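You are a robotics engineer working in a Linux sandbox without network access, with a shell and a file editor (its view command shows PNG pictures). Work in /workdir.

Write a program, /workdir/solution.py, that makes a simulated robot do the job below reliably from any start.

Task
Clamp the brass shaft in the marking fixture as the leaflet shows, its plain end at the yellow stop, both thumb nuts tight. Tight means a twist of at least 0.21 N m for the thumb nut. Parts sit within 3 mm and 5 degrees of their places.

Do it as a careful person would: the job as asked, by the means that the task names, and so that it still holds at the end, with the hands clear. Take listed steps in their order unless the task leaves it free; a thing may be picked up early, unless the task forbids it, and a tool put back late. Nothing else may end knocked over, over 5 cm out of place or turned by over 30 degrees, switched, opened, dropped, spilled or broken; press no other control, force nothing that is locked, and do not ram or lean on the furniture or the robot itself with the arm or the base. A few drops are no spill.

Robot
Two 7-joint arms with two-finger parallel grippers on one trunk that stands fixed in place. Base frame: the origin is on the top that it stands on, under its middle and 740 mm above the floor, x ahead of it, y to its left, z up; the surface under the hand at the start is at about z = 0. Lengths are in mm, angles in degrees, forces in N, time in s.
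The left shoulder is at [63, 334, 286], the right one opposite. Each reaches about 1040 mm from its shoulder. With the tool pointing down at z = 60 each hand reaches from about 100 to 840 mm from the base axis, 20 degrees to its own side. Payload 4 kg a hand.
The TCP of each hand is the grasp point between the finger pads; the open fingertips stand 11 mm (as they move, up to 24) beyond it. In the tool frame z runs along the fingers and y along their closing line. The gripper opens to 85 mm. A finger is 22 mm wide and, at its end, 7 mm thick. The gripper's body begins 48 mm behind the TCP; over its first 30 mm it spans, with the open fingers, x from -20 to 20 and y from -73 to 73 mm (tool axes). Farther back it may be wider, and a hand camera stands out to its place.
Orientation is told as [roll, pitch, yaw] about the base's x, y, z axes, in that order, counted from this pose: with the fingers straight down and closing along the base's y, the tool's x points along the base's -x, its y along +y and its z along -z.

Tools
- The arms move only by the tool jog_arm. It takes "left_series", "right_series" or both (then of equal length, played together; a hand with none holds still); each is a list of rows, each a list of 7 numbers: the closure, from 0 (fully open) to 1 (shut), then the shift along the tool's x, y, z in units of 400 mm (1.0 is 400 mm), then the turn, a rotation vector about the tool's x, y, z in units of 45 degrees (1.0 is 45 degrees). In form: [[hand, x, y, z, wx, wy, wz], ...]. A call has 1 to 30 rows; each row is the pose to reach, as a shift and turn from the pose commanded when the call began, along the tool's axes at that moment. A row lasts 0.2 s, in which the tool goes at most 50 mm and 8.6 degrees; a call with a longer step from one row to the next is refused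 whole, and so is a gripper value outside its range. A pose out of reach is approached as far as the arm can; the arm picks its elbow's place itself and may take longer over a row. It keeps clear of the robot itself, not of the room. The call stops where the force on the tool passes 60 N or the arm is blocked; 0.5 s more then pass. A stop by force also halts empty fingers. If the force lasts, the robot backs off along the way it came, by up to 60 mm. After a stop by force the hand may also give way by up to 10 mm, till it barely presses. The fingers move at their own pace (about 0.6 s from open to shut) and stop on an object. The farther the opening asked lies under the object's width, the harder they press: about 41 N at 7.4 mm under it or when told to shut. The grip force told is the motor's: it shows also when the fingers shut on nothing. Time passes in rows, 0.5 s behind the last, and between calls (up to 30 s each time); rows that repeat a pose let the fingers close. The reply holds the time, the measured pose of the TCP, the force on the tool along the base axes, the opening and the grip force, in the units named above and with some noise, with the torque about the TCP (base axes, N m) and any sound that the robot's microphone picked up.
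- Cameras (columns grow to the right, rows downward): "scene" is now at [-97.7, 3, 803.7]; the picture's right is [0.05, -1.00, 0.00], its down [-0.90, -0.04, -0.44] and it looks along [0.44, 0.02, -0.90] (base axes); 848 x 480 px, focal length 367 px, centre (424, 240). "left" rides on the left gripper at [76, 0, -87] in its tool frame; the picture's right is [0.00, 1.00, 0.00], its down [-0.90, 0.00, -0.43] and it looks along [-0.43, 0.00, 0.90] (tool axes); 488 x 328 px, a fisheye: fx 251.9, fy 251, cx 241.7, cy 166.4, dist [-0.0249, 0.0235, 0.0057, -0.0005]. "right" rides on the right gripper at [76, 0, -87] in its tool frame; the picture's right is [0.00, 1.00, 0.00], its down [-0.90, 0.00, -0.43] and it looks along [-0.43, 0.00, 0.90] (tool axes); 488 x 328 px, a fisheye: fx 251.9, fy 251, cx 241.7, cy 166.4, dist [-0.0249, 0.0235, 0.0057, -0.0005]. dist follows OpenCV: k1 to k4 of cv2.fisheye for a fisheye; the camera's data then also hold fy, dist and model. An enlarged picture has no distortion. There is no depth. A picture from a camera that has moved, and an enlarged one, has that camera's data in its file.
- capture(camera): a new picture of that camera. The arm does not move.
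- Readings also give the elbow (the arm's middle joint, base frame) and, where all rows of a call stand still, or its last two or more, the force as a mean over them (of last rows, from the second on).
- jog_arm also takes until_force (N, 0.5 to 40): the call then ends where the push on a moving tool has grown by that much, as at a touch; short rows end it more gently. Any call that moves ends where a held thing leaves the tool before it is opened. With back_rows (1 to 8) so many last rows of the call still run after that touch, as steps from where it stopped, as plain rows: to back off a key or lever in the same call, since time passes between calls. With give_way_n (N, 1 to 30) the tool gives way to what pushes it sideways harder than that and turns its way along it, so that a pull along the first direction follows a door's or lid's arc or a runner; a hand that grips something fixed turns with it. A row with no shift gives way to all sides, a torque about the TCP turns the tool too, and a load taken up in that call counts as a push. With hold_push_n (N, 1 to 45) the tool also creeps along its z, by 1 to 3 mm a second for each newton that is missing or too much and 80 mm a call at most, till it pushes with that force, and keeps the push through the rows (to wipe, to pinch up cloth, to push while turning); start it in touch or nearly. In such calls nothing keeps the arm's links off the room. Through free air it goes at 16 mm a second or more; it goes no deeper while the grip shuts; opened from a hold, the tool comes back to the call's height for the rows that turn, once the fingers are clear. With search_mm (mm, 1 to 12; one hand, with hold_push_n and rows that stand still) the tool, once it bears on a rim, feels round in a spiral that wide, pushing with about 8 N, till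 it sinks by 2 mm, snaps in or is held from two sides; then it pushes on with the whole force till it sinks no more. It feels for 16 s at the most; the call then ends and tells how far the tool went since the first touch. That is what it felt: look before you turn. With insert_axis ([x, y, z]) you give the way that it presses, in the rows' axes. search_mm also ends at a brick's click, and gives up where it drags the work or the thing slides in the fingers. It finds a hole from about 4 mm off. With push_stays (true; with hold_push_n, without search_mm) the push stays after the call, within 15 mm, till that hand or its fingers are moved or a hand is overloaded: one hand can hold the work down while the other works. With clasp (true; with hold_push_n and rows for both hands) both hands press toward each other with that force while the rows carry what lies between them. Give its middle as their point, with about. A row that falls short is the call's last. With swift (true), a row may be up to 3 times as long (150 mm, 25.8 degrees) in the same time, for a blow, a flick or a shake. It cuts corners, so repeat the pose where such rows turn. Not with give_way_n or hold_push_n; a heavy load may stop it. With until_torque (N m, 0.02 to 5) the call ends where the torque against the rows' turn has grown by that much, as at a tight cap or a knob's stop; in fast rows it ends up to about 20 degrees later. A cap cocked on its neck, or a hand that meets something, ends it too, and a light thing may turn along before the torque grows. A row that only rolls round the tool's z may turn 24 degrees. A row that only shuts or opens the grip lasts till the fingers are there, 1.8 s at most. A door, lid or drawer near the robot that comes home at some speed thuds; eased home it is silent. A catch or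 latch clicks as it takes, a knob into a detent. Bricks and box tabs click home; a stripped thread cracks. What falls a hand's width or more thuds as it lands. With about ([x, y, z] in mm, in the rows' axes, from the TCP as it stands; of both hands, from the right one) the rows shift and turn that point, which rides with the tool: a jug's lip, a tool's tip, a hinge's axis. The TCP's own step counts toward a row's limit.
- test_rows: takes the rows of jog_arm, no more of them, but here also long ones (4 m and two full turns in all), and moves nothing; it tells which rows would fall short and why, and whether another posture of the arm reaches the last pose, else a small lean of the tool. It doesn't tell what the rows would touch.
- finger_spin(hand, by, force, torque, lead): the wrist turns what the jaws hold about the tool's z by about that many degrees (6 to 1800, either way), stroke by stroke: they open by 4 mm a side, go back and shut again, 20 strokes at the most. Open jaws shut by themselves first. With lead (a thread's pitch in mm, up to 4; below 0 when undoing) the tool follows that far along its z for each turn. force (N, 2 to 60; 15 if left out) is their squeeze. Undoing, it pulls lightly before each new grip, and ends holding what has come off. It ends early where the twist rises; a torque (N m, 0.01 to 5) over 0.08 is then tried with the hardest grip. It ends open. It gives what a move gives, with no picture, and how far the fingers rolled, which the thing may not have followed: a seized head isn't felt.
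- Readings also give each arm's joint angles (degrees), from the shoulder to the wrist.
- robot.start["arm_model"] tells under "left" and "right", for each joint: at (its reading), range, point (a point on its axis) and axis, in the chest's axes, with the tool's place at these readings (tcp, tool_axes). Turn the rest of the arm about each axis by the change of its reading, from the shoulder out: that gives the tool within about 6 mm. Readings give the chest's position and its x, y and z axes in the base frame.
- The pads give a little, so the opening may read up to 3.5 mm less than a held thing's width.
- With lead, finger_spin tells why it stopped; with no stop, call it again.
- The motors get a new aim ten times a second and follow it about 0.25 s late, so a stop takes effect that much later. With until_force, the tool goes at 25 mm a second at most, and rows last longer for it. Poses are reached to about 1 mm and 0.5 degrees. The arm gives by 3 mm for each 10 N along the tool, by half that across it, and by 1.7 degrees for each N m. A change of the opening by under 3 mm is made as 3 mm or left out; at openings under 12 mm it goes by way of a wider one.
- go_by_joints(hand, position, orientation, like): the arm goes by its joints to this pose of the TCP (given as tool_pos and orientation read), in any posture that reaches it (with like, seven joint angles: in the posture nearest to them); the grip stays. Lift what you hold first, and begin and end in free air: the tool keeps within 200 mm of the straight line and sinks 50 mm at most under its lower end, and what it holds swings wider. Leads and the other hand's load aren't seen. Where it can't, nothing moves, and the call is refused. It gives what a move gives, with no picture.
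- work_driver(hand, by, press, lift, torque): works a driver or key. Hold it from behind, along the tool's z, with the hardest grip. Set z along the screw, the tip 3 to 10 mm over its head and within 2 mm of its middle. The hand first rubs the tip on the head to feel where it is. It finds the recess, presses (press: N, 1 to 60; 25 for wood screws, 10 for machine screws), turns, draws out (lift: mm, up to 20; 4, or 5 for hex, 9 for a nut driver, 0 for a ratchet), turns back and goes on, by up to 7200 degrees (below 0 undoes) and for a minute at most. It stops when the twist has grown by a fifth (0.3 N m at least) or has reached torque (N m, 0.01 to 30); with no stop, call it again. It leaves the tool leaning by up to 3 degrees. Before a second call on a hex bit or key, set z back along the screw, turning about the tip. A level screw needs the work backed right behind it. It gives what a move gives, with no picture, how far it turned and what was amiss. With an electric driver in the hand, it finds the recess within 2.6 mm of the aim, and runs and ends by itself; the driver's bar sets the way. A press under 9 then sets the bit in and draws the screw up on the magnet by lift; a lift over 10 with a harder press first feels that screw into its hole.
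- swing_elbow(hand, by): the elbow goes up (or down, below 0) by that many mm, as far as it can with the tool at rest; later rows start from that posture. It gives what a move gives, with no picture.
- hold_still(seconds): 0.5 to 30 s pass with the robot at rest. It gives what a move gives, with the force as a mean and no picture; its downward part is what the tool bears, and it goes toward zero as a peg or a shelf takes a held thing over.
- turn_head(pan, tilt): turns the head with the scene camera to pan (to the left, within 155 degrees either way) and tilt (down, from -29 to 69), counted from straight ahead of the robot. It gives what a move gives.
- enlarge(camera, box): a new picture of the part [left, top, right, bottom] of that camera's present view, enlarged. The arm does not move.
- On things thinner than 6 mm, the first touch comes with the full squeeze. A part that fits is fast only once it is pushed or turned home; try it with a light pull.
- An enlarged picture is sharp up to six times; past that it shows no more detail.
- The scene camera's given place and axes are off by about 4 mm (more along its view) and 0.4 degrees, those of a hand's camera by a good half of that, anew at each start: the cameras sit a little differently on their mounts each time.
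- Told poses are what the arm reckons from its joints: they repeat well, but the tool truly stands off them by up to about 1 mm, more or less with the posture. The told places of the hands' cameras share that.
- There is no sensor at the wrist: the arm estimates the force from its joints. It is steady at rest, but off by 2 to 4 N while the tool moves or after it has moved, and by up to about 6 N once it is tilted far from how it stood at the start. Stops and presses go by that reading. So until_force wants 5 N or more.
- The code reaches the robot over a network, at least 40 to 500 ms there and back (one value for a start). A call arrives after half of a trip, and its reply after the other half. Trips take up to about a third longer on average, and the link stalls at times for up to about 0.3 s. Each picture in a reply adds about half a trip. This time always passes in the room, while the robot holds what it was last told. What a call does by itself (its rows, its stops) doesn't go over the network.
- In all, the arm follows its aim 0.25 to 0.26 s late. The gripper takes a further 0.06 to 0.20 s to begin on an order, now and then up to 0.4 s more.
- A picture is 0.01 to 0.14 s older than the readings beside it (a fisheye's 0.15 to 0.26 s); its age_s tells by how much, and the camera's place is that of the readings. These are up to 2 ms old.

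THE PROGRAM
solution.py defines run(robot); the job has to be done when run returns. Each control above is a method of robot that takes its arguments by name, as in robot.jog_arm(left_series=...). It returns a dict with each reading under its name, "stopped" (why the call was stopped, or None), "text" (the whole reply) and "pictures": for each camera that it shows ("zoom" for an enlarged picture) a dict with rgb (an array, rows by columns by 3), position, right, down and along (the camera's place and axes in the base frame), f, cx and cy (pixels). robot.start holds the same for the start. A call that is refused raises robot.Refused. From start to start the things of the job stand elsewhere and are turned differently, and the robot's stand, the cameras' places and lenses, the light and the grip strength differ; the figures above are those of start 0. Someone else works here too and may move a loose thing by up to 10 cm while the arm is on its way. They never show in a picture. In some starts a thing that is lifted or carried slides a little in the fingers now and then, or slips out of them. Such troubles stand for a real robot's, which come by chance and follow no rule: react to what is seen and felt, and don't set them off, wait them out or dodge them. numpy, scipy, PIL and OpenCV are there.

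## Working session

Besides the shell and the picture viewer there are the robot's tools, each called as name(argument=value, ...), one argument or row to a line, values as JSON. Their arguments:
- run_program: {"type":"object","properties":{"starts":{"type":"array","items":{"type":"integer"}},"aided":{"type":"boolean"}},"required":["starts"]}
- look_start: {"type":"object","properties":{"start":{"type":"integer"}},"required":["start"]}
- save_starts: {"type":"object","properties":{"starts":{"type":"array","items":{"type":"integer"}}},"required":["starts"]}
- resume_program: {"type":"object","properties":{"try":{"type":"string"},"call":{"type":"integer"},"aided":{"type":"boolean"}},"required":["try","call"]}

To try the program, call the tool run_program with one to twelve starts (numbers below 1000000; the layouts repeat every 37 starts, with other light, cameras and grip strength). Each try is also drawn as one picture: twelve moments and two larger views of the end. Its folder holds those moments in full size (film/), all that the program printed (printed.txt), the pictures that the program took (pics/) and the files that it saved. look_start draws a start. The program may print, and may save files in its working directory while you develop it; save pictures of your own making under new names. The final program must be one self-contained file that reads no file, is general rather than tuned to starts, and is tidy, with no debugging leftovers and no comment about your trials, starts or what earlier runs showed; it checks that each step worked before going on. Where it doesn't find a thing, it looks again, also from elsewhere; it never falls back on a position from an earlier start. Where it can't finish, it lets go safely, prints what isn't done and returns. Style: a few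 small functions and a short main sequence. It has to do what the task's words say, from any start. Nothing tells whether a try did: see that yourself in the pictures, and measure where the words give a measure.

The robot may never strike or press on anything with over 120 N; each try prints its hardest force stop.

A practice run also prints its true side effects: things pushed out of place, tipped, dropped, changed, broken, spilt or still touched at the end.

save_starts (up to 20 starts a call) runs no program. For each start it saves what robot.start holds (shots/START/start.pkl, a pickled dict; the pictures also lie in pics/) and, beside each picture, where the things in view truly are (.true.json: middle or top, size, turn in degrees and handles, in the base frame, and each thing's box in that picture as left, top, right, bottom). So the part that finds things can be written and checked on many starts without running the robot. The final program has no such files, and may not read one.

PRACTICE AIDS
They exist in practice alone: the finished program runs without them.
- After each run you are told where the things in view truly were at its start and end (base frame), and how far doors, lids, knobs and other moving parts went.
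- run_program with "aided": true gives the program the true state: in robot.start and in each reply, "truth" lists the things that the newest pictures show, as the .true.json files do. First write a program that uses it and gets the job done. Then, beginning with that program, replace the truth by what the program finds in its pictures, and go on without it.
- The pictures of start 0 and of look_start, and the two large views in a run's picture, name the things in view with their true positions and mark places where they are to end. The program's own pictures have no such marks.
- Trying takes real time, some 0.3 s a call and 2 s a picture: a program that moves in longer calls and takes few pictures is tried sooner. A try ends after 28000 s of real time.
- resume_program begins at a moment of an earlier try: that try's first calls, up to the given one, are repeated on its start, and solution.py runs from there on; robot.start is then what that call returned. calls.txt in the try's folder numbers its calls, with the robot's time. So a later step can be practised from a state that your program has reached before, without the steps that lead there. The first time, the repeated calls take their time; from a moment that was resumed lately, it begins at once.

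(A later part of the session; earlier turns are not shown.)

```bash
cd /workdir; cat src/g_bench.py src/h_plan.py
```

```text
# ---------------------------------------------------------------- the bench as it is known

WAYS = np.vstack([Z] + [[np.cos(up) * np.cos(a), np.cos(up) * np.sin(a), np.sin(up)]
                        for up, gap in zip(np.radians(range(0, 90, 15)), (5, 15, 15, 15, 30, 30)) for a in np.radians(range(0, 360, gap))])
TABLE = Shape().box([-3000, -3000, -30], [3000, 3000, -PLATE_HEIGHT])
TOPS = 4.0          # a gap over a top is as good as one this many times as wide beside a thing


class Room:
    """Things as they bar the way from above: each reaches down to the table."""

    def __init__(self, things):
        normals = [shape.solids[0][:, :3] @ T[:3, :3].T for shape, T in things if shape in (PLATE, LEAFLET)]
        ways = np.vstack([WAYS] + normals)
        self.ways = np.float32(ways[ways[:, 2] > -0.001].T)
        self.ways[:, 0] *= TOPS
        self.far = np.vstack([(np.float32(apply(T, shape.pieces)) @ self.ways).max(axis=1) for shape, T in things])

    def gaps(self, pieces, pads=0.0, shifts=np.zeros((1, 3))):
        """The least gap between the things and these convex pieces, thickened by pads, for each of the shifts."""
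        near = (np.float32(pieces) @ self.ways).min(axis=1) - np.float32(np.outer(pads, dist(self.ways.T, 0)))
        apart = (near[:, None] - self.far).reshape(-1, near.shape[1])
        moved = np.float32(shifts) @ self.ways
        apart = apart[(apart + moved.min(axis=0)).max(axis=1) < 20]
        return (apart + moved[:, None]).max(axis=2, initial=-1e3).min(axis=1, initial=20)


class Part:
    """A part as it was last seen, from where and how finely; seat is its place in the fixture once it is there."""

    def __init__(self, kind, T, score, view):
        self.kind, self.seat = kind, None
        self.note(T, score, view)

    def note(self, T, score, view):
        self.T, self.score, self.eye, self.grain = T, score, view.eye, view.grain(T[:3, 3])

    @property
    def middle(self):
        return apply(self.T, self.kind.shape.middle)

    @property
    def thing(self):
        return self.kind.shape, self.T

    @property
    def seen_closely(self):
        return dist(self.eye, self.middle) < 280

    def like(self, other):
        return self.kind.colour == other.kind.colour or {self.kind.colour, other.kind.colour} == {"grey", "black"}

    def behind(self, other):
        """Whether the other part would have hidden this one in its picture."""
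        return other.kind.shape.hides(apply(inv(other.T), [self.middle]), apply(inv(other.T), self.eye), -1.0)[0]

    def under(self, other, T=None):
        """Whether the other part is in the way of lifting this one, or of lowering it to the pose T."""
        return Room([other.thing]).gaps(apply(self.T if T is None else T, self.kind.shape.pieces), -3.0)[0] < 0


class Bench:
    """Where the plate, the leaflet and the parts are."""

    def __init__(self, view):
        self.plate, self.mat = find_plate(view), find_mat(view)
        self.leaflet = find_leaflet(view, self.plate, self.mat)
        self.parts, self.last_view = [], view

    def things(self, but=()):
        return [(TRUNK, np.eye(4)), (LEAFLET, self.leaflet), (PLATE, self.plate), (TRAYS, self.plate)] + [
            part.thing for part in self.parts if part not in but]

    def loose(self):
        return [part for part in self.parts if part.seat is None]

    def ground(self, places):
        """The height of the plate, a tray or the mat at these places."""
        at = apply(inv(self.plate), places)[..., None, :2]
        inside = ((at > FLOORS[:, 0, :2]) & (at < FLOORS[:, 1, :2])).all(axis=-1)
        return self.plate[2, 3] + np.where(inside, FLOORS[:, 1, 2], -PLATE_HEIGHT).max(axis=-1)

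    def rested(self, view, kind, T):
        """The pose level in a seat or on the ground, if the picture, which tells little of depth, bears that out as well."""
        R = kind.levelled(T, 300)
        corners, sight = apply(R, kind.shape.pieces), R[:3, 3] - view.T[:3, 3]
        ground = self.ground(corners if R is T else apply(R, kind.shape.middle))
        gap = (corners[..., 2] - ground).min()
        if kind.shape.pins and R[2, 2] > 0.999 and ground.max() > 10 and gap < -5:      # its pins are in holes
            gap += 10
        gap = next(((R - seat)[2, 3] for seat in self.plate @ kind.seats if kind.misfit(R, seat) < 2.5), gap)
        R = fit([view], kind.shape, pose(-sight * gap / sight[2]) @ R, [2, 2, 0.3, 0.05, 0.05, 3], (2, 1, 0.5))
        if gap < (3.5 if kind in (WASHER, NUT) else -7) or gap < 7 and agreement(view, kind.shape, R) > agreement(view, kind.shape, T) - 0.07:
            return R
        return kind.levelled(T, 100)

    def lacking(self):
        """The kinds of which not all parts have been seen clearly."""
        return [kind for kind in KINDS if sum(p.kind is kind and (p.score >= SURE or p.seat is not None) for p in self.parts) < len(kind.seats)]

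    def covered(self, part):
        return any(part.under(other) for other in self.parts if other is not part)

    def doubts(self, part):
        """Whether the part is unclear, is one too many, seems to lie under another or may be in a seat."""
        extra = sum(other.kind is part.kind for other in self.parts) > len(part.kind.seats)
        seated = any(part.kind.misfit(part.T, self.plate @ seat) < 3 for seat in part.kind.seats)
        return part.score < SURE or extra or seated or self.covered(part)

    def follow_plate(self, view, doubt=6):
        """Takes the plate's pose from a close picture, since the arm's own error changes with its posture."""
        view.things = view.robot + [part.thing for part in self.parts]
        plate = fit([view], PLATE, slid(view, PLATE, self.plate, doubt), [2, 2, 1, 0.1, 0.1, 1], (2, 2, 1, 1, 0.5, 0.5))
        if agreement(view, PLATE, plate) < 0.42:
            return False
        self.plate = frame(plate[:3, 3], plate[:3, 1], Z)
        for part in self.parts:
            if part.seat is not None:
                part.T = self.plate @ part.seat
        return True

    def fixed(self):
        return self.things(but=self.parts)[:3] + [part.thing for part in self.parts if part.seat is not None]

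    def filled(self, seat):
        return any(part.seat is seat for part in self.parts)

    def review(self, view, part):
        """Takes the part's pose and score from this picture, if it shows the part well enough."""
        kind, shape = part.kind, part.kind.shape
        view.things = view.robot + self.fixed() + [p.thing for p in self.loose() if p.score > SURE and not p.like(part)]
        share = view.share(shape, part.T)
        if share > 0.6 and view.grain(part.middle) < max(0.7, part.grain):
            fits = [fit([view], shape, part.T @ flip, [5, 5, 5, 4, 4, 10], (5, 4, 3, 2, 1, 1, 0.5)) for flip in kind.flips]
            T = max(fits, key=lambda T: belief(view, kind, T))
            nearer = part.eye == self.last_view.eye and dist(view.eye[:2], part.eye[:2]) < 30
            if nearer and part.score and dist(apply(T, shape.middle), part.middle) < 6:
                T = fit([view, self.last_view], shape, T, [3, 3, 3, 3, 3, 5], (2, 1, 0.5, 0.5))
            score = belief(view, kind, T)
            if score > LIKELY or share > 0.85:
                part.note(self.rested(view, kind, T), score, view)

    def spot(self, view, kinds, point=0 * Z, radius=np.inf):
        """Checks the known parts against the picture, searches it round the point for these kinds and keeps the likeliest."""
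        for colour, z, low, high in (("black", 4, (0, 94), (66, 121)), ("grey", 18, (25, 38), (50, 62))):
            pixels = np.argwhere(view.colours[colour])          # the plate's flanges and printed rings look like parts
            at = np.abs(apply(inv(self.plate), view.on_level(pixels[:, ::-1], z)))[:, :2]
            view.colours[colour][tuple(pixels[((at >= low) & (at < high)).all(axis=1)].T)] = 0.5

        def wanted(places):
            near = dist(places, view.eye) < min(1.4 * view.f, 2.4 * view.eye[2])
            return near & on_mat(self.mat, places, 10) & (dist(places[:, :2], point[:2]) < radius)
        guesses = [Part(kind, self.plate @ seat, 0, view) for kind in kinds for seat in kind.seats if not self.filled(seat)]
        for part in self.loose() + guesses:
            self.review(view, part)
        kinds = [kind for kind in KINDS if kind in kinds or any(p.kind is kind and p.eye == view.eye and p.score < SURE for p in self.loose())]
        view.things, self.last_view = view.robot + self.fixed(), view
        found = [Part(kind, self.rested(view, kind, T), score - 0.02, view) for kind in kinds if not all(map(self.filled, kind.seats))
                 for score, T in search(view, kind, self.ground, wanted) if score > LIKELY]
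        walls = Room([thing for thing in view.things if thing[0] in (TRUNK, STAND, LEAFLET)])
        found = [part for part in found if walls.gaps(apply(part.T, part.kind.shape.pieces), -4.0)[0] > 0]
        parts, self.parts = self.parts + found + [part for part in guesses if part.score > SURE], []
        for part in sorted(parts, key=lambda p: (p.seat is None, -p.score)):
            rivals, seats = sum(p.kind is part.kind for p in self.parts), part.kind.seats
            spare = all(map(self.filled, seats)) or rivals >= len(seats) + 2 * (part.score > SURE)
            double = any(part.like(other) and (part.behind(other) or other.behind(part)) for other in self.loose())
            if part.seat is not None or part.score > LIKELY and not spare and not double:
                self.parts.append(part)
        for part in self.loose():
            for seat in part.kind.seats:
                if part.seen_closely and part.kind is not NUT and not self.filled(seat) and part.kind.misfit(part.T, self.plate @ seat) < 0.8:
                    part.seat, part.T = seat, self.plate @ seat


# ---------------------------------------------------------------- planning a move

Grip = collections.namedtuple("Grip", "width T shifts costs")       # hand poses of one attitude, in the part's frame
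Move = collections.namedtuple("Move", "cost arm part width start grasp goal seat")
TOO_HARD = 11.5     # a cost
HIGH, LOW = 110, 45         # heights over a grip from which the part is looked at


@functools.cache
def grips(kind):
    """All ways to take a part of this kind; they cost less the more the pads cover and the nearer to its middle."""
    found = []
    for axis, width, low, high in kind.faces:
        patch = np.array(list(itertools.product(*(steps(a, b, dist(low, high) / 16) for a, b in zip(low, high)))))
        centre, fine = patch.mean(axis=0), dist(low, high) / 10
        for side, a in itertools.product((1, -1) if kind.alike else (1,), np.arange(0, 360, 7.5)):
            T = frame(centre, side * axis, apply(pose(turn=axis * a), X if axis is Z else -Z))
            x, _, z = apply(inv(T), patch).T
            across = np.arange(0, x.max() + 8, 1 if kind is VEE and axis is X else 3)
            dx, dz = (g.reshape(-1, 1) for g in np.meshgrid(np.r_[across, -across[1:]], np.arange(z.min() + 2, z.max() + 9, min(fine, 3))))
            inset = np.minimum(11 - np.abs(x - dx), np.minimum(dz - z, z - dz + 37.5))
            cover = np.clip(inset / 5, 0, 1)
            good = inset.max(axis=1) > 2.5
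            off = dist(cover[good] @ patch / cover[good].sum(axis=1, keepdims=True), centre)
            shifts = dx[good] * T[:3, 0] + (dz[good] - fingertip(width)) * T[:3, 2]
            found.append(Grip(width, T, shifts, off / 20 + np.abs(dx[good, 0]) / 30 - 0.8 * np.log(cover[good].sum(axis=1) / min(len(patch), 120))))
    return found


def square(kind):
    """The grips that have the hand's axis on the part's own, so that a roll of the wrist spins it."""
    grip = next(grip for grip in grips(kind) if grip.T[2, 2] < -0.999)
    centred = dist(grip.shifts[:, :2], 0) < 0.1
    return [grip._replace(shifts=grip.shifts[centred], costs=grip.costs[centred])]


class Planner:
    """Chooses the arm, the grip and the place for the next move. After a failure, whim varies its choice."""

    def __init__(self, bench, arms):
        self.bench, self.arms, self.whim = bench, arms, np.zeros((3, 3))

    def room(self, but=()):
        return Room([(TABLE, self.bench.plate)] + [(STAND, pose(arm.foot)) for arm in self.arms] + self.bench.things(but))

    def ease(self, arm, tools, margin=1.0):
        """For each tool pose, a cost that grows as it leans or nears the arm's limits, and the arm's angles there."""
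        lean, cant = np.degrees(np.arccos(np.clip(-tools[..., 2, 2], -1, 1))), np.degrees(np.arcsin(np.clip(np.abs(tools[..., 2, 1]), 0, 1)))
        cost, q, fair = np.full(lean.shape, np.inf), np.zeros((*lean.shape, 7)), (lean < 63) & (cant < 31)
        if fair.any():
            q[fair], spare = arm.posture(tools[fair])
            above = raised(tools[fair], HIGH)
            spare = np.minimum(spare, 2.5 * arm.spare(arm.toward(arm.toward(q[fair], above)[0], above)[0]))
            whim = 1 + np.sin(np.sum(tools[fair][:, :3, :3] * self.whim, axis=(1, 2))) + (self.whim[0, 0] * arm.foot[1] > 0)
            cost[fair] = np.where(spare > margin, 0.8 / np.clip(spare, 0.5, 4) + (q[fair][:, 6] / 220) ** 2 + whim * self.whim.any(), np.inf)
        return cost + (lean / 42) ** 2 + (cant / 12) ** 2, q

    @staticmethod
    def forearm_clear(arm, q, room, margin):
        balls = arm.limbs(q)[7:15]
        return room.gaps(balls[:, None, :3], balls[:, 3] + margin)[0] > 0

    def limbs_clear(self, arm, q, room):
        other = next(other for other in self.arms if other is not arm)
        return gap_between(arm.limbs(q), other.parked) > 15 and self.forearm_clear(arm, q, room, 12)

    def route(self, arm, goal, held):
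        """A clear path to the goal: straight up, round the stand and straight down; at worst a high one that strains a joint."""
        room, (pieces, pads) = self.room([held.part] if held else ()), hand(arm.opening, arm.opening)
        if held:
            load = apply(inv(held.grasp), held.part.kind.shape.pieces)
            pieces, pads = np.vstack([pieces, load]), np.r_[pads, np.zeros(len(load))]
        ends = (arm.T, arm.q), (goal, arm.posture(goal)[0])
        a, b = (arm.polar(*end) for end in ends)

        def margin(*tools):
            return min(10, *(dist(T[:2, 3], end[:2, 3]) / 6 - 1 for T in tools for end in (arm.T, goal)))
        upright, strained = [arm.polar(frame(T[:3, 3], T[:3, 1], -Z), q) for T, q in ends], []
        for vias, height in itertools.product([[], upright] + [[[r, c[1], 0, 0, 0, c[5]] for c in (a, b)] for r in (340, 270)],
                                              (0, 120, 160, 210, 270, 330)):
            stops = [a, *(np.r_[c[:2], max(c[2], height, min(a[2], b[2])), c[3:]] for c in (a, *vias, b)), b]
            legs = [arm.arc(*two) for two in itertools.pairwise(stops)]
            path, across = sum(legs, []), slice(len(legs[0]) - 1, 1 - len(legs[-1]) or None)
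            if all(room.gaps(np.hstack([apply(A, pieces), apply(B, pieces)]) - 6 * Z, pads + margin(A, B))[0] > 0
                   for A, B in itertools.pairwise(path[across])):
                postures = arm.track(arm.q, path)
                if postures and all(self.forearm_clear(arm, q, room, 2) for q in postures[across]) and arm.can_follow(path):
                    return path
                if height > 200 and not postures:
                    strained.append(path)
        for path in filter(arm.can_follow, strained):
            return path
        raise Trouble(f"the {arm.side} arm found no clear path")

    def viewpoints(self, arms, point, away):
        """Arms with clear poses, easy ones first and each unlike those before, whose cameras face the point from this far."""
        room, (pieces, pads) = self.room(), hand(85, 85)
        tools = np.array([pose(point, Z * a) @ pose(turn=Y * (180 + lean)) @ pose(-apply(CAMERA, Z * away))
                          for a in range(0, 360, 15) for lean in range(-45, 46, 15)])
        costs, q = map(np.array, zip(*(self.ease(arm, tools) for arm in arms)))
        while np.isfinite(costs).any():
            i, k = np.unravel_index(costs.argmin(), costs.shape)
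            costs[i, k] = np.inf
            if room.gaps(apply(tools[k], pieces), pads + 15)[0] > 0 and self.limbs_clear(arms[i], q[i, k], room):
                yield arms[i], tools[k]
                costs += 4 * np.exp(-(turns(tools, tools[k]) / 70) ** 2)

    def opening(self, move, T):
        """How far the fingers may open round the part at this pose."""
        room = self.room([move.part])
        for opening in (move.width + 16, move.width + 10, move.width + 6):
            pieces, pads = hand(move.width, opening)
            gaps = room.gaps(apply(T @ move.grasp, pieces), pads)[0]
            if gaps > 3:
                break
        return opening

    def holds(self, arm, room, grip, poses, ease, q, limit, margin):
        """For each of the grip's shifts, the least cost of holding the part at one of the poses, and that pose's number."""
        table = np.full((len(poses), len(grip.shifts)), np.inf)
        for i in np.argsort(ease)[:24]:
            if ease[i] < limit and self.limbs_clear(arm, q[i], room):
                pieces, pads = hand(grip.width, grip.width + 6)
                gaps = room.gaps(apply(poses[i] @ grip.T, pieces), pads, grip.shifts @ poses[i, :3, :3].T)
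                table[i] = ease[i] + np.where(gaps > 2.6 * margin - 2, 2 / np.maximum(gaps, 0.6), np.inf)
        return table.min(axis=0), table.argmin(axis=0)

    def best(self, part, goals, extra, choice, arms, room, starts):
        """The cheapest move of the part from one of the starts (none if it is in the hand) to one of the goals, or None."""
        options, attitudes, margin = [], np.array([grip.T for grip in choice])[:, None], 1.0 if len(starts) else 0.5
        for arm in arms:
            take, at_start = self.ease(arm, starts @ attitudes)
            take += np.minimum(turns(starts @ attitudes, arm.T) / 60, 0.4) + min(dist(part.middle[:2], arm.T[:2, 3]) / 80, 0.8)
            usable = np.flatnonzero(np.isfinite(take.min(axis=1)) if len(starts) else [True])
            put, at_goal = self.ease(arm, goals @ attitudes[usable], margin)
            put += np.minimum(turns(goals @ attitudes[usable], arm.T) / 30, 1.5) * (not len(starts))
            for i, ease, q in zip(usable, put + extra, at_goal):
                ends = [(goals, ease, q), (starts, take[i], at_start[i])][:1 + bool(len(starts))]
                options.append((choice[i].costs.min() + sum(end[1].min() for end in ends), arm, choice[i], ends))
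        move, limit = None, TOO_HARD + 6 * self.whim.any()
        for bound, arm, grip, ends in sorted(options, key=lambda option: option[0]):
            if bound < limit:
                costs, which = zip(*(self.holds(arm, room, grip, *end, end[1].min() + limit - bound, margin) for end in ends))
                total = grip.costs + sum(costs)
                if total.min() < limit:
                    k, limit = total.argmin(), total.min()
                    move = Move(limit, arm, part, grip.width, ends[-1][0][which[-1][k]], pose(grip.shifts[k]) @ grip.T, goals[which[0][k]], None)
        return move

    def to_seat(self, part, seat, but=(), held=None):
        """The best move of the part to the seat; held is the move by which it came into the hand, if it is there."""
        kind, goal = part.kind, self.bench.plate @ pose(part.kind.offset) @ seat
        if any(part.under(other, T) for other in self.bench.parts if other is not part and other not in but
               for T in [goal] + [part.T] * (held is None) if other.seat is None or T is not goal):
            return None
        move = self.best(part, kind.twins(goal), 0, *self.ways(part, held, square if kind is NUT else grips, but))
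        return move and move._replace(seat=seat)

    def aside(self, part, held=None):
        """The best move of the part to a free spot on the mat, as nearly upright as can be."""
        kind = part.kind
        if held is None and self.bench.covered(part):
            return None
        rests = [(T, 0.07 * (kind.tilt(rest) - kind.tilt(part.T))) for rest in kind.rests
                 if round(rest[2, 2], 3) in (-1, 0, 1) for T in kind.twins(rest)[::12]]
        options = [(pose(spot + Z * self.bench.ground(spot), Z * a) @ T, cost + far)
                   for spot, far in self.spots(part) for T, cost in rests for a in range(0, 360, 30)]
        if not options:
            return None
        goals, costs = map(np.array, zip(*options))
        lying = (np.abs(goals[:, 2, 2]) < 0.5) & (kind is not SHAFT)
        costs[lying] += self.righting(part, goals[lying])
        return self.best(part, goals, costs, *self.ways(part, held, grips))

    def righting(self, part, poses):
        """For each pose in which the part lies, how hard it then is to take with the hand leaning half way to its top."""
        room, (pieces, pads) = self.room([part]), hand(40, 56)
        tools = np.array([frame(apply(T, part.kind.shape.middle) + 30 * (Z + T[:3, 2]), side * np.cross(Z, T[:3, 2]), -Z - 1.3 * T[:3, 2])
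                          for T in poses for side in (1, -1)]).reshape(-1, 4, 4)
        costs = np.min([self.ease(arm, tools)[0] for arm in self.arms], axis=0)
        costs[[room.gaps(apply(T, pieces), pads)[0] < 5 for T in tools]] = np.inf
        return np.minimum(costs.reshape(-1, 2).min(axis=1, initial=9) - 2, 3)

    def ways(self, part, held, choose, but=()):
        room = self.room([part, *but])
        if held is None:
            return choose(part.kind), self.arms, room, part.kind.twins(part.T)
        return [Grip(held.width, held.grasp, np.zeros((1, 3)), np.zeros(1))], [held.arm], room, np.zeros((0, 4, 4))

    def spots(self, part):
        """A few free places on the mat, with their costs, from which an arm can well take the part to the plate."""
        grid = np.array(list(itertools.product(range(100, 560, 20), range(-600, 600, 20), [0])))
        middle, room = self.bench.plate[:3, 3], Room(self.bench.things([part]))
        handy = np.any([(np.abs(dist(grid, arm.foot) - 465) < 175) & (abs(dist(middle, arm.foot) - 490) < 190) for arm in self.arms], axis=0)
        grid = grid[handy & on_mat(self.bench.mat, grid, 60)]
        wide, narrow = (room.gaps(np.zeros((1, 1, 3)), part.kind.shape.size + margin, grid) > 0 for margin in (70, 30))
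        costs = np.where(wide, 0, np.where(narrow, 0.7, np.inf)) + (dist(grid, middle) + dist(grid, part.T[:3, 3])) / 1000
        found = []
        while len(found) < 4 and np.isfinite(costs).any():
            found.append((grid[costs.argmin()], costs.min()))
            costs[dist(grid, found[-1][0]) < 130] = np.inf
        return found

    def next_move(self, kind, seat):
        """The move that fills the seat, or else one that makes room or brings a part into a better position for it."""
        loose = self.bench.loose()
        parts, target = [part for part in loose if part.kind is kind], (self.bench.plate @ seat)[:3, 3]
        moves = [self.to_seat(part, seat) for part in parts]
        for part in parts * (not any(moves)):
            def away(other):
                return min(dist(other.T[:3, 3], place) for place in (target, part.T[:3, 3])) - other.kind.shape.size
            near = sorted((other for other in self.bench.parts if other is not part and other in loose and away(other) < 90), key=away)
            blocker = next((other for i, other in enumerate(near) if self.to_seat(part, seat, near[:i + 1])), None)
            moves.append(blocker and self.aside(blocker) or self.aside(part) or next(filter(None, map(self.aside, near)), None))
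        if not any(moves):
            raise Trouble(f"no way was found to bring the {kind.name} to its place")
        return min(filter(None, moves), key=lambda move: move.cost + 10 * max(0, SURE - move.part.score))
```

```bash
cd /workdir; cat src/i_look.py src/j_work.py src/z_main.py
```

```text
# ---------------------------------------------------------------- moving about and looking

AREA = np.array([[-110, -740], [620, 700]])       # the part of the table that is searched


class Scout:
    """Parks the arms, finds the bench, and moves one arm at a time over it. held is the move whose part is in a hand."""

    def __init__(self, robot):
        self.robot, self.arms = robot, (Arm(robot, "left"), Arm(robot, "right"))
        self.held = self.bench = self.planner = None

    def get_ready(self):
        for arm in self.arms:
            arm.rise(arm.parking[2, 3])
            arm.raise_elbow()
        for arm in sorted(self.arms, key=lambda arm: -abs(arm.T[1, 3])):
            arm.go(arm.arc(arm.polar(arm.T, arm.q), arm.polar(arm.parking, np.zeros(7))))
            arm.raise_elbow()
            self.gauge(arm)
        self.robot.turn_head(pan=0, tilt=69)
        self.bench = Bench(self.overview())
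        self.planner = Planner(self.bench, self.arms)
        self.measure_plate()
        self.survey()

    def travel(self, arm, goal):
        for other in self.arms:
            if other is not arm:
                self.park(other)
        if dist(arm.T[:2, 3], goal[:2, 3]) < 6 and turns(arm.T, goal) < 8:
            arm.go(line(arm.T, goal))
        else:
            arm.go(self.planner.route(arm, goal, self.held))
            arm.raise_elbow()

    def park(self, arm):
        if stride(arm.T, arm.parking) > 0.5:
            try:
                arm.go(self.planner.route(arm, arm.parking, None))
            except Trouble:
                arm.rise(arm.parking[2, 3])
                arm.raise_elbow()
                arm.go(self.planner.route(arm, arm.parking, None))
            arm.raise_elbow()
            arm.set_opening(85)

    def in_the_way(self):
        return [(TRUNK, np.eye(4))] + [thing for arm in self.arms for thing in arm.in_the_way()]

    def look(self, arm, point, radius):
        arm.rest()
        return View(arm.picture(point, radius), self.in_the_way(), arm.mount)

    def inspect(self, arm, point, radius, kinds):
        """Looks at the point and brings what is known of the plate and the parts there up to date; gives the eye."""
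        view = self.look(arm, point, radius)
        if dist(point[:2], self.bench.plate[:2, 3]) < 100:
            self.bench.follow_plate(view)
        self.bench.spot(view, kinds, point, radius + 25)
        return view.eye

    def overview(self):
        """The whole area from the head's camera, joined from six enlarged pictures."""
        view = View(self.robot.capture(camera="scene")["pictures"]["scene"], [])
        whole = np.array(view.rgb.shape[1::-1])
        corners = np.clip(view.project(list(itertools.product(*AREA.T, [0]))), 0, whole)
        low, high = corners.min(axis=0), corners.max(axis=0)
        size = whole * ((high - low + [16, 8]) / (whole * [3, 2])).max()
        tiles = itertools.product(*map(np.linspace, low, high - size, (3, 2)))
        boxes = [np.r_[corner, corner + size].round().astype(int).tolist() for corner in tiles]
        return from_above([self.robot.enlarge(camera="scene", box=box)["pictures"]["zoom"] for box in boxes], self.in_the_way(), *AREA)

    def gauge(self, arm):
        """Finds how the hand's camera sits on its mount, from where it shows the finger pads."""
        for opening in (70, 60, 50):
            arm.set_opening(opening)
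            view, shape = View(arm.picture(arm.T[:3, 3], opening / 2 + 25), []), pad_shape(arm.width)
            T = best_fit(view, shape, arm.T, [range(-6, 7, 2)] * 2 + [[0]] * 4, [3, 3, 3, 0.1, 0.1, 0.1], (2, 1.5, 1, 0.5), arm.T)
            if agreement(view, shape, T) > 0.5:
                arm.mount = inv(view.T) @ arm.T @ inv(T) @ view.T
                return arm.set_opening(85)
        raise Trouble(f"the {arm.side} hand's camera could not be gauged")

    def measure_plate(self):
        for arm, tool in itertools.islice(self.planner.viewpoints(self.arms, self.bench.plate[:3, 3], 240), 3):
            self.travel(arm, tool)
            if self.bench.follow_plate(self.look(arm, self.bench.plate[:3, 3], 130), 14):
                return
        raise Trouble("the plate could not be made out")

    def survey(self, missed=None):
        """Looks from the head, from the parked hands and then from closer by, until every part is found; missed is a kind that was not."""
        for arm in self.arms:
            self.park(arm)
        view = self.overview()
        view.T = self.bench.plate @ inv(fit([view], BOTH, self.bench.plate, [10, 10, 8, 0.4, 0.4, 1], (10, 8, 6, 4, 3, 2, 1, 1))) @ view.T
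        self.bench.leaflet = find_leaflet(view, self.bench.plate, self.bench.mat)
        self.bench.spot(view, self.bench.lacking())
        for arm in self.arms:
            self.bench.spot(self.look(arm, apply(arm.T @ CAMERA, [0, -70, 400]), 220), KINDS)
        places = [(np.array([x, y, 0]), 380, 200) for y in (-500, -250, 0, 250, 500) for x in (170, 400)]
        places += [(apply(self.bench.plate @ seat, kind.shape.middle), 200, 90) for kind in self.bench.lacking()[:1] for seat in kind.seats]
        visited = []
        for _ in range(2 * len(places)):
            doubtful = [part for part in self.bench.loose()
                        if part not in visited and not part.seen_closely and (part.kind is missed or self.bench.doubts(part))][:1]
            if not doubtful and not (self.bench.lacking() and places):
                break
            for part in doubtful:
                part.score, visited = min(part.score, SURE - 0.1), visited + [part]
            point, away, radius = (doubtful[0].middle, 230, 80) if doubtful else places.pop()
            for arm, tool in itertools.islice(self.planner.viewpoints(self.arms, point, away), 1):
                self.travel(arm, tool)
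                self.inspect(arm, point, radius, KINDS if doubtful else self.bench.lacking())



# ---------------------------------------------------------------- taking and putting


class Fitter(Scout):
    """Takes the parts and puts them in their places."""

    def approach(self, kind, seat):
        """Plans and looks by turns, from ever closer, until the hand is just over the part; gives the move."""
        eyes = []
        for i in range(12):
            if kind in self.bench.lacking() and not (i and any(part.kind is kind for part in self.bench.loose())):
                self.survey(kind)
            if self.bench.filled(seat):
                return None
            move = self.planner.next_move(kind, seat)
            arm, part, tool = move.arm, move.part, move.start @ move.grasp
            over = dist(arm.T[:2, 3], tool[:2, 3]) < 25 and part.eye in eyes[-2:]      # a stud may hide it in the last look
            if i and not over and stride(arm.T, raised(tool, HIGH)) < 0.3:
                part.score -= 0.1
                break
            arm.set_opening(self.planner.opening(move, move.start))
            if over and stride(arm.T, raised(tool, LOW)) < 0.3 + turns(arm.T, tool) / 7.5 < 1.6:
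                return move
            self.travel(arm, raised(tool, LOW if over else HIGH))
            eyes.append(self.inspect(arm, part.middle, *((part.kind.shape.size + 20, [part.kind]) if over else (120, KINDS))))
        raise Trouble(f"the {kind.name} could not be made out")

    def take(self, move):
        arm, tool, name = move.arm, move.start @ move.grasp, move.part.kind.name
        arm.settle(raised(tool, LOW))
        arm.lower(tool[2, 3] + 6, 5)
        if arm.T[2, 3] < tool[2, 3] + 8:
            arm.lower(tool[2, 3] - 5 * (move.part.kind is WASHER))      # a washer is so thin that the tips must feel for the ground
        if arm.T[2, 3] > tool[2, 3] + 3:
            raise Trouble(f"the fingers met something on their way to the {name}")
        if move.part.kind is NUT and dist(move.start[:2, 3], move.goal[:2, 3]) < 3 and move.seat is not None:       # on its stud already
            return self.tighten(move)
        arm.set_opening(move.width - 8)
        if not self.grips(move):
            arm.set_opening(self.planner.opening(move, move.start))
            raise Trouble(f"the fingers did not close squarely on the {name}")
        self.held = move._replace(grasp=move.grasp @ pose(apply(inv(tool), arm.T[:3, 3]) * [1, 0, 1]))      # the fingers centre it
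        self.origin = arm.T
        arm.lift(LOW)
        self.check_hold()

    @staticmethod
    def grips(move):
        return -4.5 < move.arm.width - move.width < 2

    def check_hold(self):
        """Measures how the part sits in the fingers, and the plate if it is below; then plans the rest of the move again."""
        move = self.held
        arm, part, kind = move.arm, move.part, move.part.kind
        part.T = arm.T @ inv(move.grasp)
        view = self.look(arm, part.middle - 12 * Z, kind.shape.size + 35)
        view.things = view.robot + self.bench.fixed()
        kept, turned = (best_fit(view, kind.shape, part.T, [(0, -3, 3), (0, -1.5, 1.5), sinks, [0], tips, [0]], [2, 1, 3, 0.4, slack, 0.6],
                                 (2.5, 2, 1, 0.5), arm.T) for sinks, tips, slack in (((0, -3, 3), [0], 0.15), ((0, 5), (0, -9, 9), 5)))
        part.T = turned if agreement(view, kind.shape, turned) > agreement(view, kind.shape, kept) + 0.08 else kept
        if agreement(view, kind.shape, part.T) < 0.35 or not self.grips(move):
            raise Trouble(f"the {kind.name} is not in the fingers as it was taken")
        if dist(part.middle[:2], self.bench.plate[:2, 3]) < 100:
            self.bench.follow_plate(view)
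        self.held = move = move._replace(grasp=inv(part.T) @ arm.T)
        if move.seat is not None:
            self.held = self.planner.to_seat(part, move.seat, held=move) or self.planner.aside(part, move)
        if not self.held:
            self.held = move
            raise Trouble(f"the {kind.name} has shifted too far in the fingers")

    def put(self):
        """Brings the held part over its seat, looking as it nears, and lets it in; one that has no seat is set down."""
        for _ in range(7):
            move = self.held
            if move.seat is None:
                return self.set_down()
            arm, over = move.arm, raised(move.goal @ move.grasp, move.part.kind.entry + 4)
            if stride(arm.T, over) > 0.09 and (dist(arm.T[:3, 3], over[:3, 3]) > 3 or turns(arm.T, over) > 3):
                self.travel(arm, raised(over, 30 * (dist(arm.T[:2, 3], over[:2, 3]) > 10)))
            else:
                arm.settle(over)
                if self.insert(move):
                    return self.tighten(move) if move.part.kind is NUT else self.release(move)
                arm.go(line(arm.T, over, 10))
            self.check_hold()
        raise Trouble(f"the {move.part.kind.name} did not go down to its place")

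    def insert(self, move):
        """Lowers the part into its seat; gives whether it got there."""
        arm, kind, height = move.arm, move.part.kind, (move.goal @ move.grasp)[2, 3]
        if kind is NUT:
            if arm.lower(height + 5) > 7:
                arm.feel()
            return arm.T[2, 3] - height < kind.entry - 2
        if kind is SHAFT and arm.lower(height + 7) < 2:
            way = self.bench.plate[:3, :3] @ kind.offset
            if arm.touch(-2.2 * way, 1) < 1:
                return False
            arm.go([pose(0.8 * unit(way)) @ arm.T])
        if arm.lower(height - 2) > 6 and kind is not SHAFT:
            arm.feel()
        return arm.T[2, 3] - height < 4

    def tighten(self, move):
        """Runs the nut down its stud until it is tight; one that binds on the way is backed off and started again."""
        arm, height = move.arm, (move.goal @ move.grasp)[2, 3]
        for _ in range(8):
            stopped, left = arm.spin(1800), arm.T[2, 3] - height
            if left < 4.5 and "torque" in stopped:
                move.part.seat = move.seat
            if left < (4.5 if stopped else -3):
                break
            if stopped:
                arm.spin(-720)
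        self.release(move)

    def set_down(self):
        move = self.held
        tool = move.goal @ move.grasp
        self.travel(move.arm, raised(tool, 30))
        self.check_hold()
        move = self.held
        tool = move.goal @ move.grasp
        self.travel(move.arm, raised(tool, 15))
        move.arm.lower(tool[2, 3] - 3)
        self.release(move)

    def release(self, move):
        """Lets go and looks at the part."""
        arm, part = move.arm, move.part
        arm.set_opening(self.planner.opening(move, move.goal))
        self.held, part.T = None, move.goal if move.seat is None else self.bench.plate @ move.seat
        arm.lift(70)
        part.score = 0
        self.inspect(arm, part.middle, part.kind.shape.size + 35, [part.kind])

    def recover(self):
        """After a failed step: lifts the hands clear, sets down what is held and forgets where it is."""
        move = self.held
        for arm in self.arms:
            arm.rest()
            arm.rise(150)
        if move and move.arm.width > move.arm.opening + 2:
            aside = self.planner.aside(move.part, move)
            for tool in (aside.goal @ aside.grasp, self.origin) if aside else (self.origin,):
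                with contextlib.suppress(Trouble):
                    self.travel(move.arm, raised(tool, LOW))
                    break
            move.arm.lower(10, 4)
            move.arm.set_opening(min(85, move.width + 16))
            move.arm.rise(move.arm.T[2, 3] + HIGH)
        self.held, self.bench.parts = None, [part for part in self.bench.parts if not move or part is not move.part]


# ---------------------------------------------------------------- the job

def fill(fitter, kind, seat):
    """Fills one seat, with a somewhat different plan after each failure."""
    for attempt in range(14):
        try:
            move = fitter.approach(kind, seat)
            if move:
                fitter.take(move)
            if fitter.held:
                fitter.put()
            fitter.planner.whim = np.zeros((3, 3))
        except (Trouble, fitter.robot.Refused) as trouble:
            print(f"Trying again: {trouble}.")
            fitter.recover()
            fitter.bench.parts = [part for part in fitter.bench.parts if part.kind is not kind or part.seat is not None or attempt % 2 == 0]
            fitter.planner.whim = np.random.default_rng(attempt).normal(0, 2, (3, 3))
        if fitter.bench.filled(seat):
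            return
    raise Trouble(f"the {kind.name} could not be put in its place")


def run(robot):
    fitter, to_do = Fitter(robot), [(kind, seat) for kind in KINDS for seat in kind.seats]
    try:
        fitter.get_ready()
        while to_do:
            fill(fitter, *to_do[0])
            to_do.pop(0)
        print("The shaft is clamped and both thumb nuts are tight.")
    except (Trouble, robot.Refused) as trouble:
        print(f"Stopped, as {trouble}. Not fitted: {', '.join(kind.name for kind, _ in to_do)}.")
    for arm in fitter.arms if fitter.planner else ():
        with contextlib.suppress(Trouble, robot.Refused):
            fitter.park(arm)
```

```bash
cd /workdir; cat src/b_shape.py src/c_view.py
```

```text
# ---------------------------------------------------------------- shapes

class Shape:
    """A rigid thing as samples of its edges (to fit it to pictures) and as convex solids.

    Edges under the height foot, those of pins or a collar, show poorly, but they tell which way up it is.
    """

    def __init__(self, gap=2.0, foot=-np.inf):
        self.gap, self.foot, self.solids, self.corners, self.paint, self.pins = gap, foot, [], [], None, []
        self.edges = np.zeros((0, 13))      # middle of the rounding, tangent, both faces' normals, radius

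    def edge(self, points, tangent, n1, n2, radius):
        columns = [np.broadcast_to(c, points.shape) for c in (tangent, n1, n2)]
        self.edges = np.vstack([self.edges, np.column_stack([points, *columns, np.full(len(points), radius)])])

    def rounded(self, points, tangent, n1, n2, radius):
        inward = (n1 + n2) / (1 + np.sum(n1 * n2, axis=-1, keepdims=True))
        self.edge(points - radius * inward, tangent, n1, n2, radius)

    def solid(self, corners):
        self.corners.append(np.asarray(corners, float))
        self.solids.append(np.unique(ConvexHull(corners).equations.round(4), axis=0))
        return self

    def box(self, low, high):
        return self.solid(list(itertools.product(*zip(low, high))))

    def prism(self, outline, ends, radius=0.5, pieces=None):
        """An outline (x, z; counter-clockwise) drawn out between two values of y; pieces are its convex parts."""
        P = np.array([[x, 0, z] for x, z in outline], float)
        tangents = unit(np.roll(P, -1, 0) - P)
        normals = np.cross(Y, tangents)
        for i, p in enumerate(P):
            for side, y in zip((-Y, Y), ends):
                self.rounded(steps(p, P[(i + 1) % len(P)], self.gap) + Y * y, tangents[i], normals[i], side, radius)
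            if tangents[i] @ normals[i - 1] < -0.3:
                self.rounded(steps(p + Y * ends[0], p + Y * ends[1], self.gap), Y, normals[i - 1], normals[i], radius)
        for piece in pieces or [range(len(P))]:
            self.solid([P[i] + Y * y for i in piece for y in ends])
        return self

    def circle(self, axis, radius):
        a = steps(0, 2 * np.pi, min(self.gap / radius, 0.5))
        u = unit(np.cross(axis, [0.3, 0.9, 0.1]))
        return np.outer(np.cos(a), u) + np.outer(np.sin(a), np.cross(axis, u))

    def rod(self, a, b, radius, bevel=(0.0, 0.0)):
        """A cylinder from a to b with chamfered ends; an end whose bevel is None shows no rim."""
        a, b = np.array(a, float), np.array(b, float)
        axis = unit(b - a)
        out = self.circle(axis, radius)
        for end, normal, r in ((a, -axis, bevel[0]), (b, axis, bevel[1])):
            slope = unit(normal + out) if r else out
            if r is not None:
                self.edge(end + (radius - r) * out, np.cross(axis, out), normal, slope, 0)
            if r:
                self.edge(end + radius * out - r * normal, np.cross(axis, out), slope, out, 0)
        for side in (-1, 1):
            self.edge(steps(a, b, self.gap), side * axis, 0, 0, radius)
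        out = out[np.linspace(0, len(out), 12, endpoint=False).astype(int)]
        return self.solid(np.vstack([a + radius * out, b + radius * out]))

    def hole(self, at, normal, radius):
        out = self.circle(normal, radius)
        self.edge(np.asarray(at) + radius * out, np.cross(normal, out), normal, normal, 0)
        return self

    def pieces(self):
        """The corners of the solids, in one array."""
        return np.array([np.resize(corners, (24, 3)) for corners in self.corners])

    def middle(self):
        return (self.pieces.min(axis=(0, 1)) + self.pieces.max(axis=(0, 1))) / 2

    def size(self):
        return dist(self.pieces, self.middle).max()

    def planes(self):
        """The planes that bound the solids, in one array."""
        return np.float32(np.stack([np.resize(planes, (max(map(len, self.solids)), 4)) for planes in self.solids], axis=1))

    def outline(self, eye):
        """Points and tangents of the edges that face the eye, and which of them are silhouette."""
        mid, tangent, n1, n2 = (self.edges[:, i:i + 3] for i in (0, 3, 6, 9))
        radius, sight = self.edges[:, 12:], eye - mid
        f1, f2 = (np.sum(n * sight, axis=1) > 0 for n in (n1, n2))
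        limb = ~n1.any(axis=1)
        side = unit(np.cross(tangent, sight))
        side[np.sum(side * (n1 + n2), axis=1) < 0] *= -1
        rim = limb | (f1 != f2)
        points = mid + radius * np.where(rim[:, None], side, unit(n1 + n2))
        keep = limb | f1 | f2
        keep[keep] = ~self.hides(points[keep], eye, 0.7)
        return points[keep], tangent[keep], rim[keep]

    def hides(self, points, eye, inset=0.0):
        """Which of the points lie behind this shape, made smaller by inset, as seen from the eye."""
        start = self.planes @ np.float32(np.vstack([points.T, np.ones(len(points))])) + np.float32(inset)
        rate = (self.planes @ np.float32([*eye, 1]) + np.float32(inset + 1e-4))[..., None] - start
        t = -start / np.where(rate == 0, np.float32(1e-6), rate)
        enter, leave = np.where(rate < 0, t, 0).max(axis=0), np.where(rate < 0, 1, t).min(axis=0)
        return (np.maximum(enter, 0) < np.minimum(leave, 0.9)).any(axis=0)


# ---------------------------------------------------------------- pictures

MAT = (0.27, 0.36, 0.313)      # the mat's colour in white light
PAINTS = ("red", "yellow", "blue")


class View:
    """An enlarged picture with its camera's pose; things is what is known to stand in the way, robot the arms' share of it."""

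    def __init__(self, picture, robot, mount=np.eye(4)):
        self.rgb = np.asarray(picture["rgb"], np.float32) / 255
        self.f, self.centre = picture["f"], np.array([picture["cx"], picture["cy"]]) - 0.5
        self.T = frame(picture["position"], picture["down"], picture["along"]) @ mount
        self.robot = self.things = robot
        linear = cv2.GaussianBlur(self.rgb ** 2.2, (0, 0), 0.8)
        self.light = cv2.GaussianBlur(linear.mean(axis=2), (0, 0), 2.5) ** 0.8 + 0.015
        self.gx, self.gy = (cv2.Sobel(linear, -1, *d, scale=1 / 8) for d in ((1, 0), (0, 1)))

    @property
    def eye(self):
        return tuple(self.T[:3, 3])

    def project(self, points):
        c = apply(inv(self.T), points)
        return c[..., :2] / np.maximum(c[..., 2:], 1.0) * self.f + self.centre

    def on_level(self, pixels, z):
        """Where the rays through these pixels meet the height z."""
        flat = (np.asarray(pixels, float) - self.centre) / self.f
        rays = flat @ self.T[:3, :2].T + self.T[:3, 2]
        return self.T[:3, 3] + rays * ((z - self.T[2, 3]) / np.minimum(rays[..., 2:], -1e-3))

    def grain(self, point):
        """The size of a pixel at this point."""
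        return max((point - self.T[:3, 3]) @ self.T[:3, 2], 30) / self.f

    def shows(self, points, margin=3):
        """Which of the points are in the picture and not behind a known thing."""
        u = self.project(points)
        seen = ((u > margin) & (u < np.array(self.rgb.shape[1::-1]) - margin)).all(axis=1)
        eye, middle = self.T[:3, 3], points.sum(axis=0) / max(1, len(points))
        sight, spread = unit(middle - eye), dist(points, middle).max(initial=0)
        for shape, T in self.things:
            way = apply(T, shape.middle) - eye
            if way @ way - (way @ sight) ** 2 < (shape.size + spread) ** 2:
                seen[seen] = ~shape.hides(apply(inv(T), points[seen]), apply(inv(T), eye), -0.7)
        return seen

    def share(self, shape, T):
        """The share of the outline of the shape's body that is in sight."""
        points = shape.outline(apply(inv(T), self.T[:3, 3]))[0]
        return self.shows(apply(T, points[points[:, 2] >= shape.foot])).mean()

    def expect(self, shape, T, anywhere=False):
        """The shape's visible edge points, their pixels, the edges' normals there and their weights."""
        points, tangents, rim = shape.outline(apply(inv(T), self.T[:3, 3]))
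        seen = np.ones(len(points), bool) if anywhere else self.shows(apply(T, points))
        points, tangents = points[seen], tangents[seen]
        u = self.project(apply(T, points))
        along = unit(self.project(apply(T, points + 0.1 * tangents)) - u)
        return points, u, along[:, ::-1] * [1, -1], np.where(rim[seen], 1.0, 0.5) / max(1, len(rim))

    def colours(self):
        """For each colour's name, which pixels have it (1) and which may have it (0.5)."""
        smooth = cv2.GaussianBlur(self.rgb, (0, 0), 1.0)
        red, green, blue = cv2.split(smooth)
        mat = (green > 1.15 * red) & (green > blue) & (green > 0.12)
        if mat.mean() > 0.05:
            smooth *= np.float32(MAT) / np.median(smooth[::3, ::3][mat[::3, ::3]], axis=0)
        hue, full, bright = cv2.split(cv2.cvtColor(smooth, cv2.COLOR_RGB2HSV))
        mat = (hue > 90) & (hue < 185) & (full > 0.15)
        black = (bright < np.where(mat, 0.21, 0.45)) & (full * bright < 0.08)
        masks = {"green": mat, "red": ((hue < 20) | (hue > 340)) * (bright > 0.12) * np.select([full > 0.3, full > 0.12], [1, 0.5]),
                 "yellow": (hue > 25) & (hue < 70) & (full > 0.25), "blue": (hue > 200) & (hue < 250) & (full > 0.35),
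                 "black": black * np.where(bright < np.where(mat, 0.05, 0.26), 1, 0.5), "grey": ~mat & (full < 0.3) & (bright > 0.17)}
        return {name: np.float32(mask) for name, mask in masks.items()}

    def painted(self):
        """For each paint, which pixels lie on or right beside it."""
        return {name: cv2.dilate(np.ceil(self.colours[name]), disc(2)) for name in PAINTS}

    def filling(self, shape, T, colour):
        """The shares of the shape's silhouette that may have and that has this colour, and of a band round it that has it."""
        eye, grid = apply(inv(T), self.T[:3, 3]), np.linspace(-1, 1, 41) * (shape.size + 4)
        facing = frame(shape.middle, [0.3, 0.9, 0.1], shape.middle - eye)
        points = apply(facing, np.stack(np.meshgrid(grid, grid, 0), axis=-1).reshape(-1, 3))
        inner, near, band = (shape.hides(2 * points - eye, eye, inset) for inset in (1.0, -1.2, -4.5))
        seen = self.shows(apply(T, points + (eye - points) * shape.size / dist(eye, shape.middle)))
        inside, outside = (self.has(colour, apply(T, points[which & seen])) for which in (inner, band & ~near))
        return [np.sum(which) / (len(which) + 0.1) for which in (inside > 0, inside == 1, outside == 1)]

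    def has(self, colour, points):
        return self.colours[colour][tuple(self.project(points).round().astype(int).T[::-1])]

    def steel(self, shape, T):
        """From -1 to 1: how plainly there is steel where the shape's pins would show, and none beside them."""
        eye = apply(inv(T), self.T[:3, 3])
        sight, found = unit(eye - shape.middle), []
        for offsets in ((-2.5, -1.2, 0, 1.2, 2.5), (-7, -6, 6, 7)):
            points = np.vstack([shape.pins + 5 * sight + offset * unit(np.cross(sight, Z)) for offset in offsets])
            found.append(self.has("grey", apply(T, points[self.shows(apply(T, points)) & ~shape.hides(points, eye)])))
        on, beside = (np.sum(grey == 1) / (len(grey) + 0.1) for grey in found)
        return (on * max(0, 1 - 2 * beside) - 0.8 * (1 - on)) * min(1, len(found[0]) / 25)

    def edge_maps(self):
        """For eight directions, how clear an edge lies at or near each pixel."""
        xx, xy, yy = (np.sum(a * b, axis=2) for a, b in ((self.gx, self.gx), (self.gx, self.gy), (self.gy, self.gy)))
        maps = []
        for a in np.arange(8) * np.pi / 8:
            across = np.abs(xx * np.cos(a) ** 2 + xy * np.sin(2 * a) + yy * np.sin(a) ** 2).astype(np.float32)
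            clear = clearness(np.sqrt(across), np.sqrt(np.abs(xx + yy - across)), self.light)
            maps.append((cv2.dilate(clear, disc(max(1, 1.3 * self.f / self.T[2, 3]))) + clear) / 2)
        return np.array(maps)

    def edges_at(self, pixels, normals, shifts=(0, 0)):
        """How clear an edge with each of these normals lies at or near its pixel, for each of the shifts."""
        _, rows, columns = self.edge_maps.shape
        direction = np.round(np.arctan2(normals[:, 1], normals[:, 0]) * 8 / np.pi).astype(int) % 8
        places = direction * rows * columns + np.round(pixels).astype(int) @ [1, columns]
        return self.edge_maps.take(places + np.dot(shifts, [1, columns])[..., None], mode="clip")

    def match(self, shape, T, reach):
        """For each visible edge point, the picture's edge that lies within reach (pixels) of it, and how clear it is."""
        points, u, normals, weights = self.expect(shape, T)
        if not len(points):
            return points, u, normals, weights, weights
        s = np.arange(-np.ceil(reach) - 1, np.ceil(reach) + 1.1)
        pixels = (u[:, None] + s[:, None] * normals[:, None]).astype(np.float32)
        gx, gy, light = (cv2.remap(g, pixels, None, cv2.INTER_LINEAR, borderMode=cv2.BORDER_REPLICATE)
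                         for g in (self.gx, self.gy, self.light))
        nx, ny = normals.astype(np.float32).T[:, :, None, None]
        slope = np.linalg.norm(gx * nx + gy * ny, axis=2)
        clear = clearness(slope, np.linalg.norm(gx * ny - gy * nx, axis=2), light)
        if shape.paint:
            clear *= np.maximum(cv2.remap(self.painted[shape.paint], pixels, None, cv2.INTER_NEAREST), np.where(points[:, 2:] < shape.foot, 1, 0.25))
        peaks = clear[:, 1:-1] * (slope[:, 1:-1] >= slope[:, :-2]) * (slope[:, 1:-1] > slope[:, 2:])
        k = np.argmax(peaks ** 2 * np.exp(-(s[1:-1] / reach) ** 2), axis=1)
        before, best, after = (slope[np.arange(len(k)), k + i] for i in (0, 1, 2))
        shift = s[k + 1] + np.clip(0.5 * (after - before) / (2 * best - before - after + 1e-9), -0.5, 0.5)
        return points, u + shift[:, None] * normals, normals, weights, peaks[np.arange(len(k)), k]


def clearness(across, along, light):
    """From 0 to 1, how clearly these slopes mark an edge."""
    strength = np.maximum(across - 0.7 * along, 0) / light
    return strength / (strength + 0.04)


def disc(radius):
    return cv2.getStructuringElement(cv2.MORPH_ELLIPSE, (2 * round(radius) + 1,) * 2)


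def from_above(pictures, robot, low, high, grain=0.75):
    """Pictures from one place, joined as a camera there would see the table looking straight down."""
    eye = np.array(pictures[0]["position"])
    cy, cx = (high - eye[:2]) / grain
    whole = dict(position=eye, down=-X, along=-Z, f=eye[2] / grain, cx=cx, cy=cy,
                 rgb=np.zeros((*((high - low) / grain).astype(int), 3), np.uint8))

    def lens(p):
        return np.array([[p["f"], 0, p["cx"] - 0.5], [0, p["f"], p["cy"] - 0.5], [0, 0, 1]]) @ frame(eye, p["down"], p["along"])[:3, :3].T
    for p in pictures:
        cv2.warpPerspective(np.asarray(p["rgb"]), lens(whole) @ np.linalg.inv(lens(p)), whole["rgb"].shape[1::-1], whole["rgb"],
                            cv2.INTER_CUBIC, cv2.BORDER_TRANSPARENT)
    return View(whole, robot)


def fit(views, shape, T, slack, reaches, axes=np.eye(4)):
    """Moves the shape onto the pictures' edges; slack is how far it may be off along and about the axes."""
    moved, spring = np.zeros(6), np.diag(1 / np.square(slack, dtype=float))
    for reach in reaches:
        about = pose(apply(T, shape.middle) - axes[:3, 3]) @ axes
        nudges = [about @ pose(d[:3], d[3:]) @ inv(about) @ T for d in np.eye(6) * 0.1]
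        stiff, pull = spring.copy(), -spring @ moved
        for view in views:
            pixels = max(2.0, reach / view.grain(about[:3, 3]))
            points, target, normals, weights, clear = view.match(shape, T, pixels)
            miss, *nudged = (np.sum((target - view.project(apply(N, points))) * normals, axis=1) for N in [T] + nudges)
            J = (miss - np.array(nudged)) / 0.1
            weights = 200 / pixels ** 2 * weights * clear ** 2 / (1 + (2.5 * miss / pixels) ** 2)
            stiff, pull = stiff + (J * weights) @ J.T, pull + (J * weights) @ miss
        step = np.linalg.solve(stiff, pull)
        T, moved = about @ pose(step[:3], step[3:]) @ inv(about) @ T, moved + step
    return T


def best_fit(view, shape, T, shifts, slack, reaches, axes=np.eye(4)):
    """The best of the fits that begin from T shifted along and about the axes; of like ones, the nearest."""
    about = pose(apply(T, shape.middle) - axes[:3, 3]) @ axes
    fits = [fit([view], shape, about @ pose(s[:3], s[3:]) @ inv(about) @ T, slack, reaches, axes) for s in itertools.product(*shifts)]
    best = max(fits, key=lambda F: agreement(view, shape, F) - dist(F[:3, 3], T[:3, 3]) / 200 - turns(F, T) / 300)
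    return fit([view], shape, best, slack, (1, 0.5, 0.5), axes)


def slid(view, shape, T, doubt):
    """The pose, shifted level by up to the doubt to where the outline lies best on edges."""
    points, _, normals, weights = view.expect(shape, T)
    shifts = np.array(list(itertools.product(*[np.linspace(-doubt, doubt, 25)] * 2, [0])))
    return pose(shifts[np.argmax(view.edges_at(view.project(apply(T, points) + shifts[:, None]), normals) @ weights)]) @ T


def agreement(view, shape, T):
    """From 0 to about 1: how well the picture's edges bear out the shape here."""
    near = max(1.0, 0.5 / view.grain(T[:3, 3]))
    points, target, normals, weights, clear = view.match(shape, T, 2 * near)
    if len(points) < 8:
        return 0.0
    found = clear * np.exp(-(dist(target, view.project(apply(T, points))) / near) ** 2)
    foot = points[:, 2] < shape.foot
    rim = (weights == weights.max()) & ~foot
    hint = 0.6 * (np.minimum(found[foot], 0.6) - 0.16).sum() / max(foot.sum(), 50)
    return (found[rim].sum() + 0.4 * (found[~rim & ~foot] - 0.25).sum()) / max(rim.sum(), 0.4 * np.sum(~foot), 8) + hint
```

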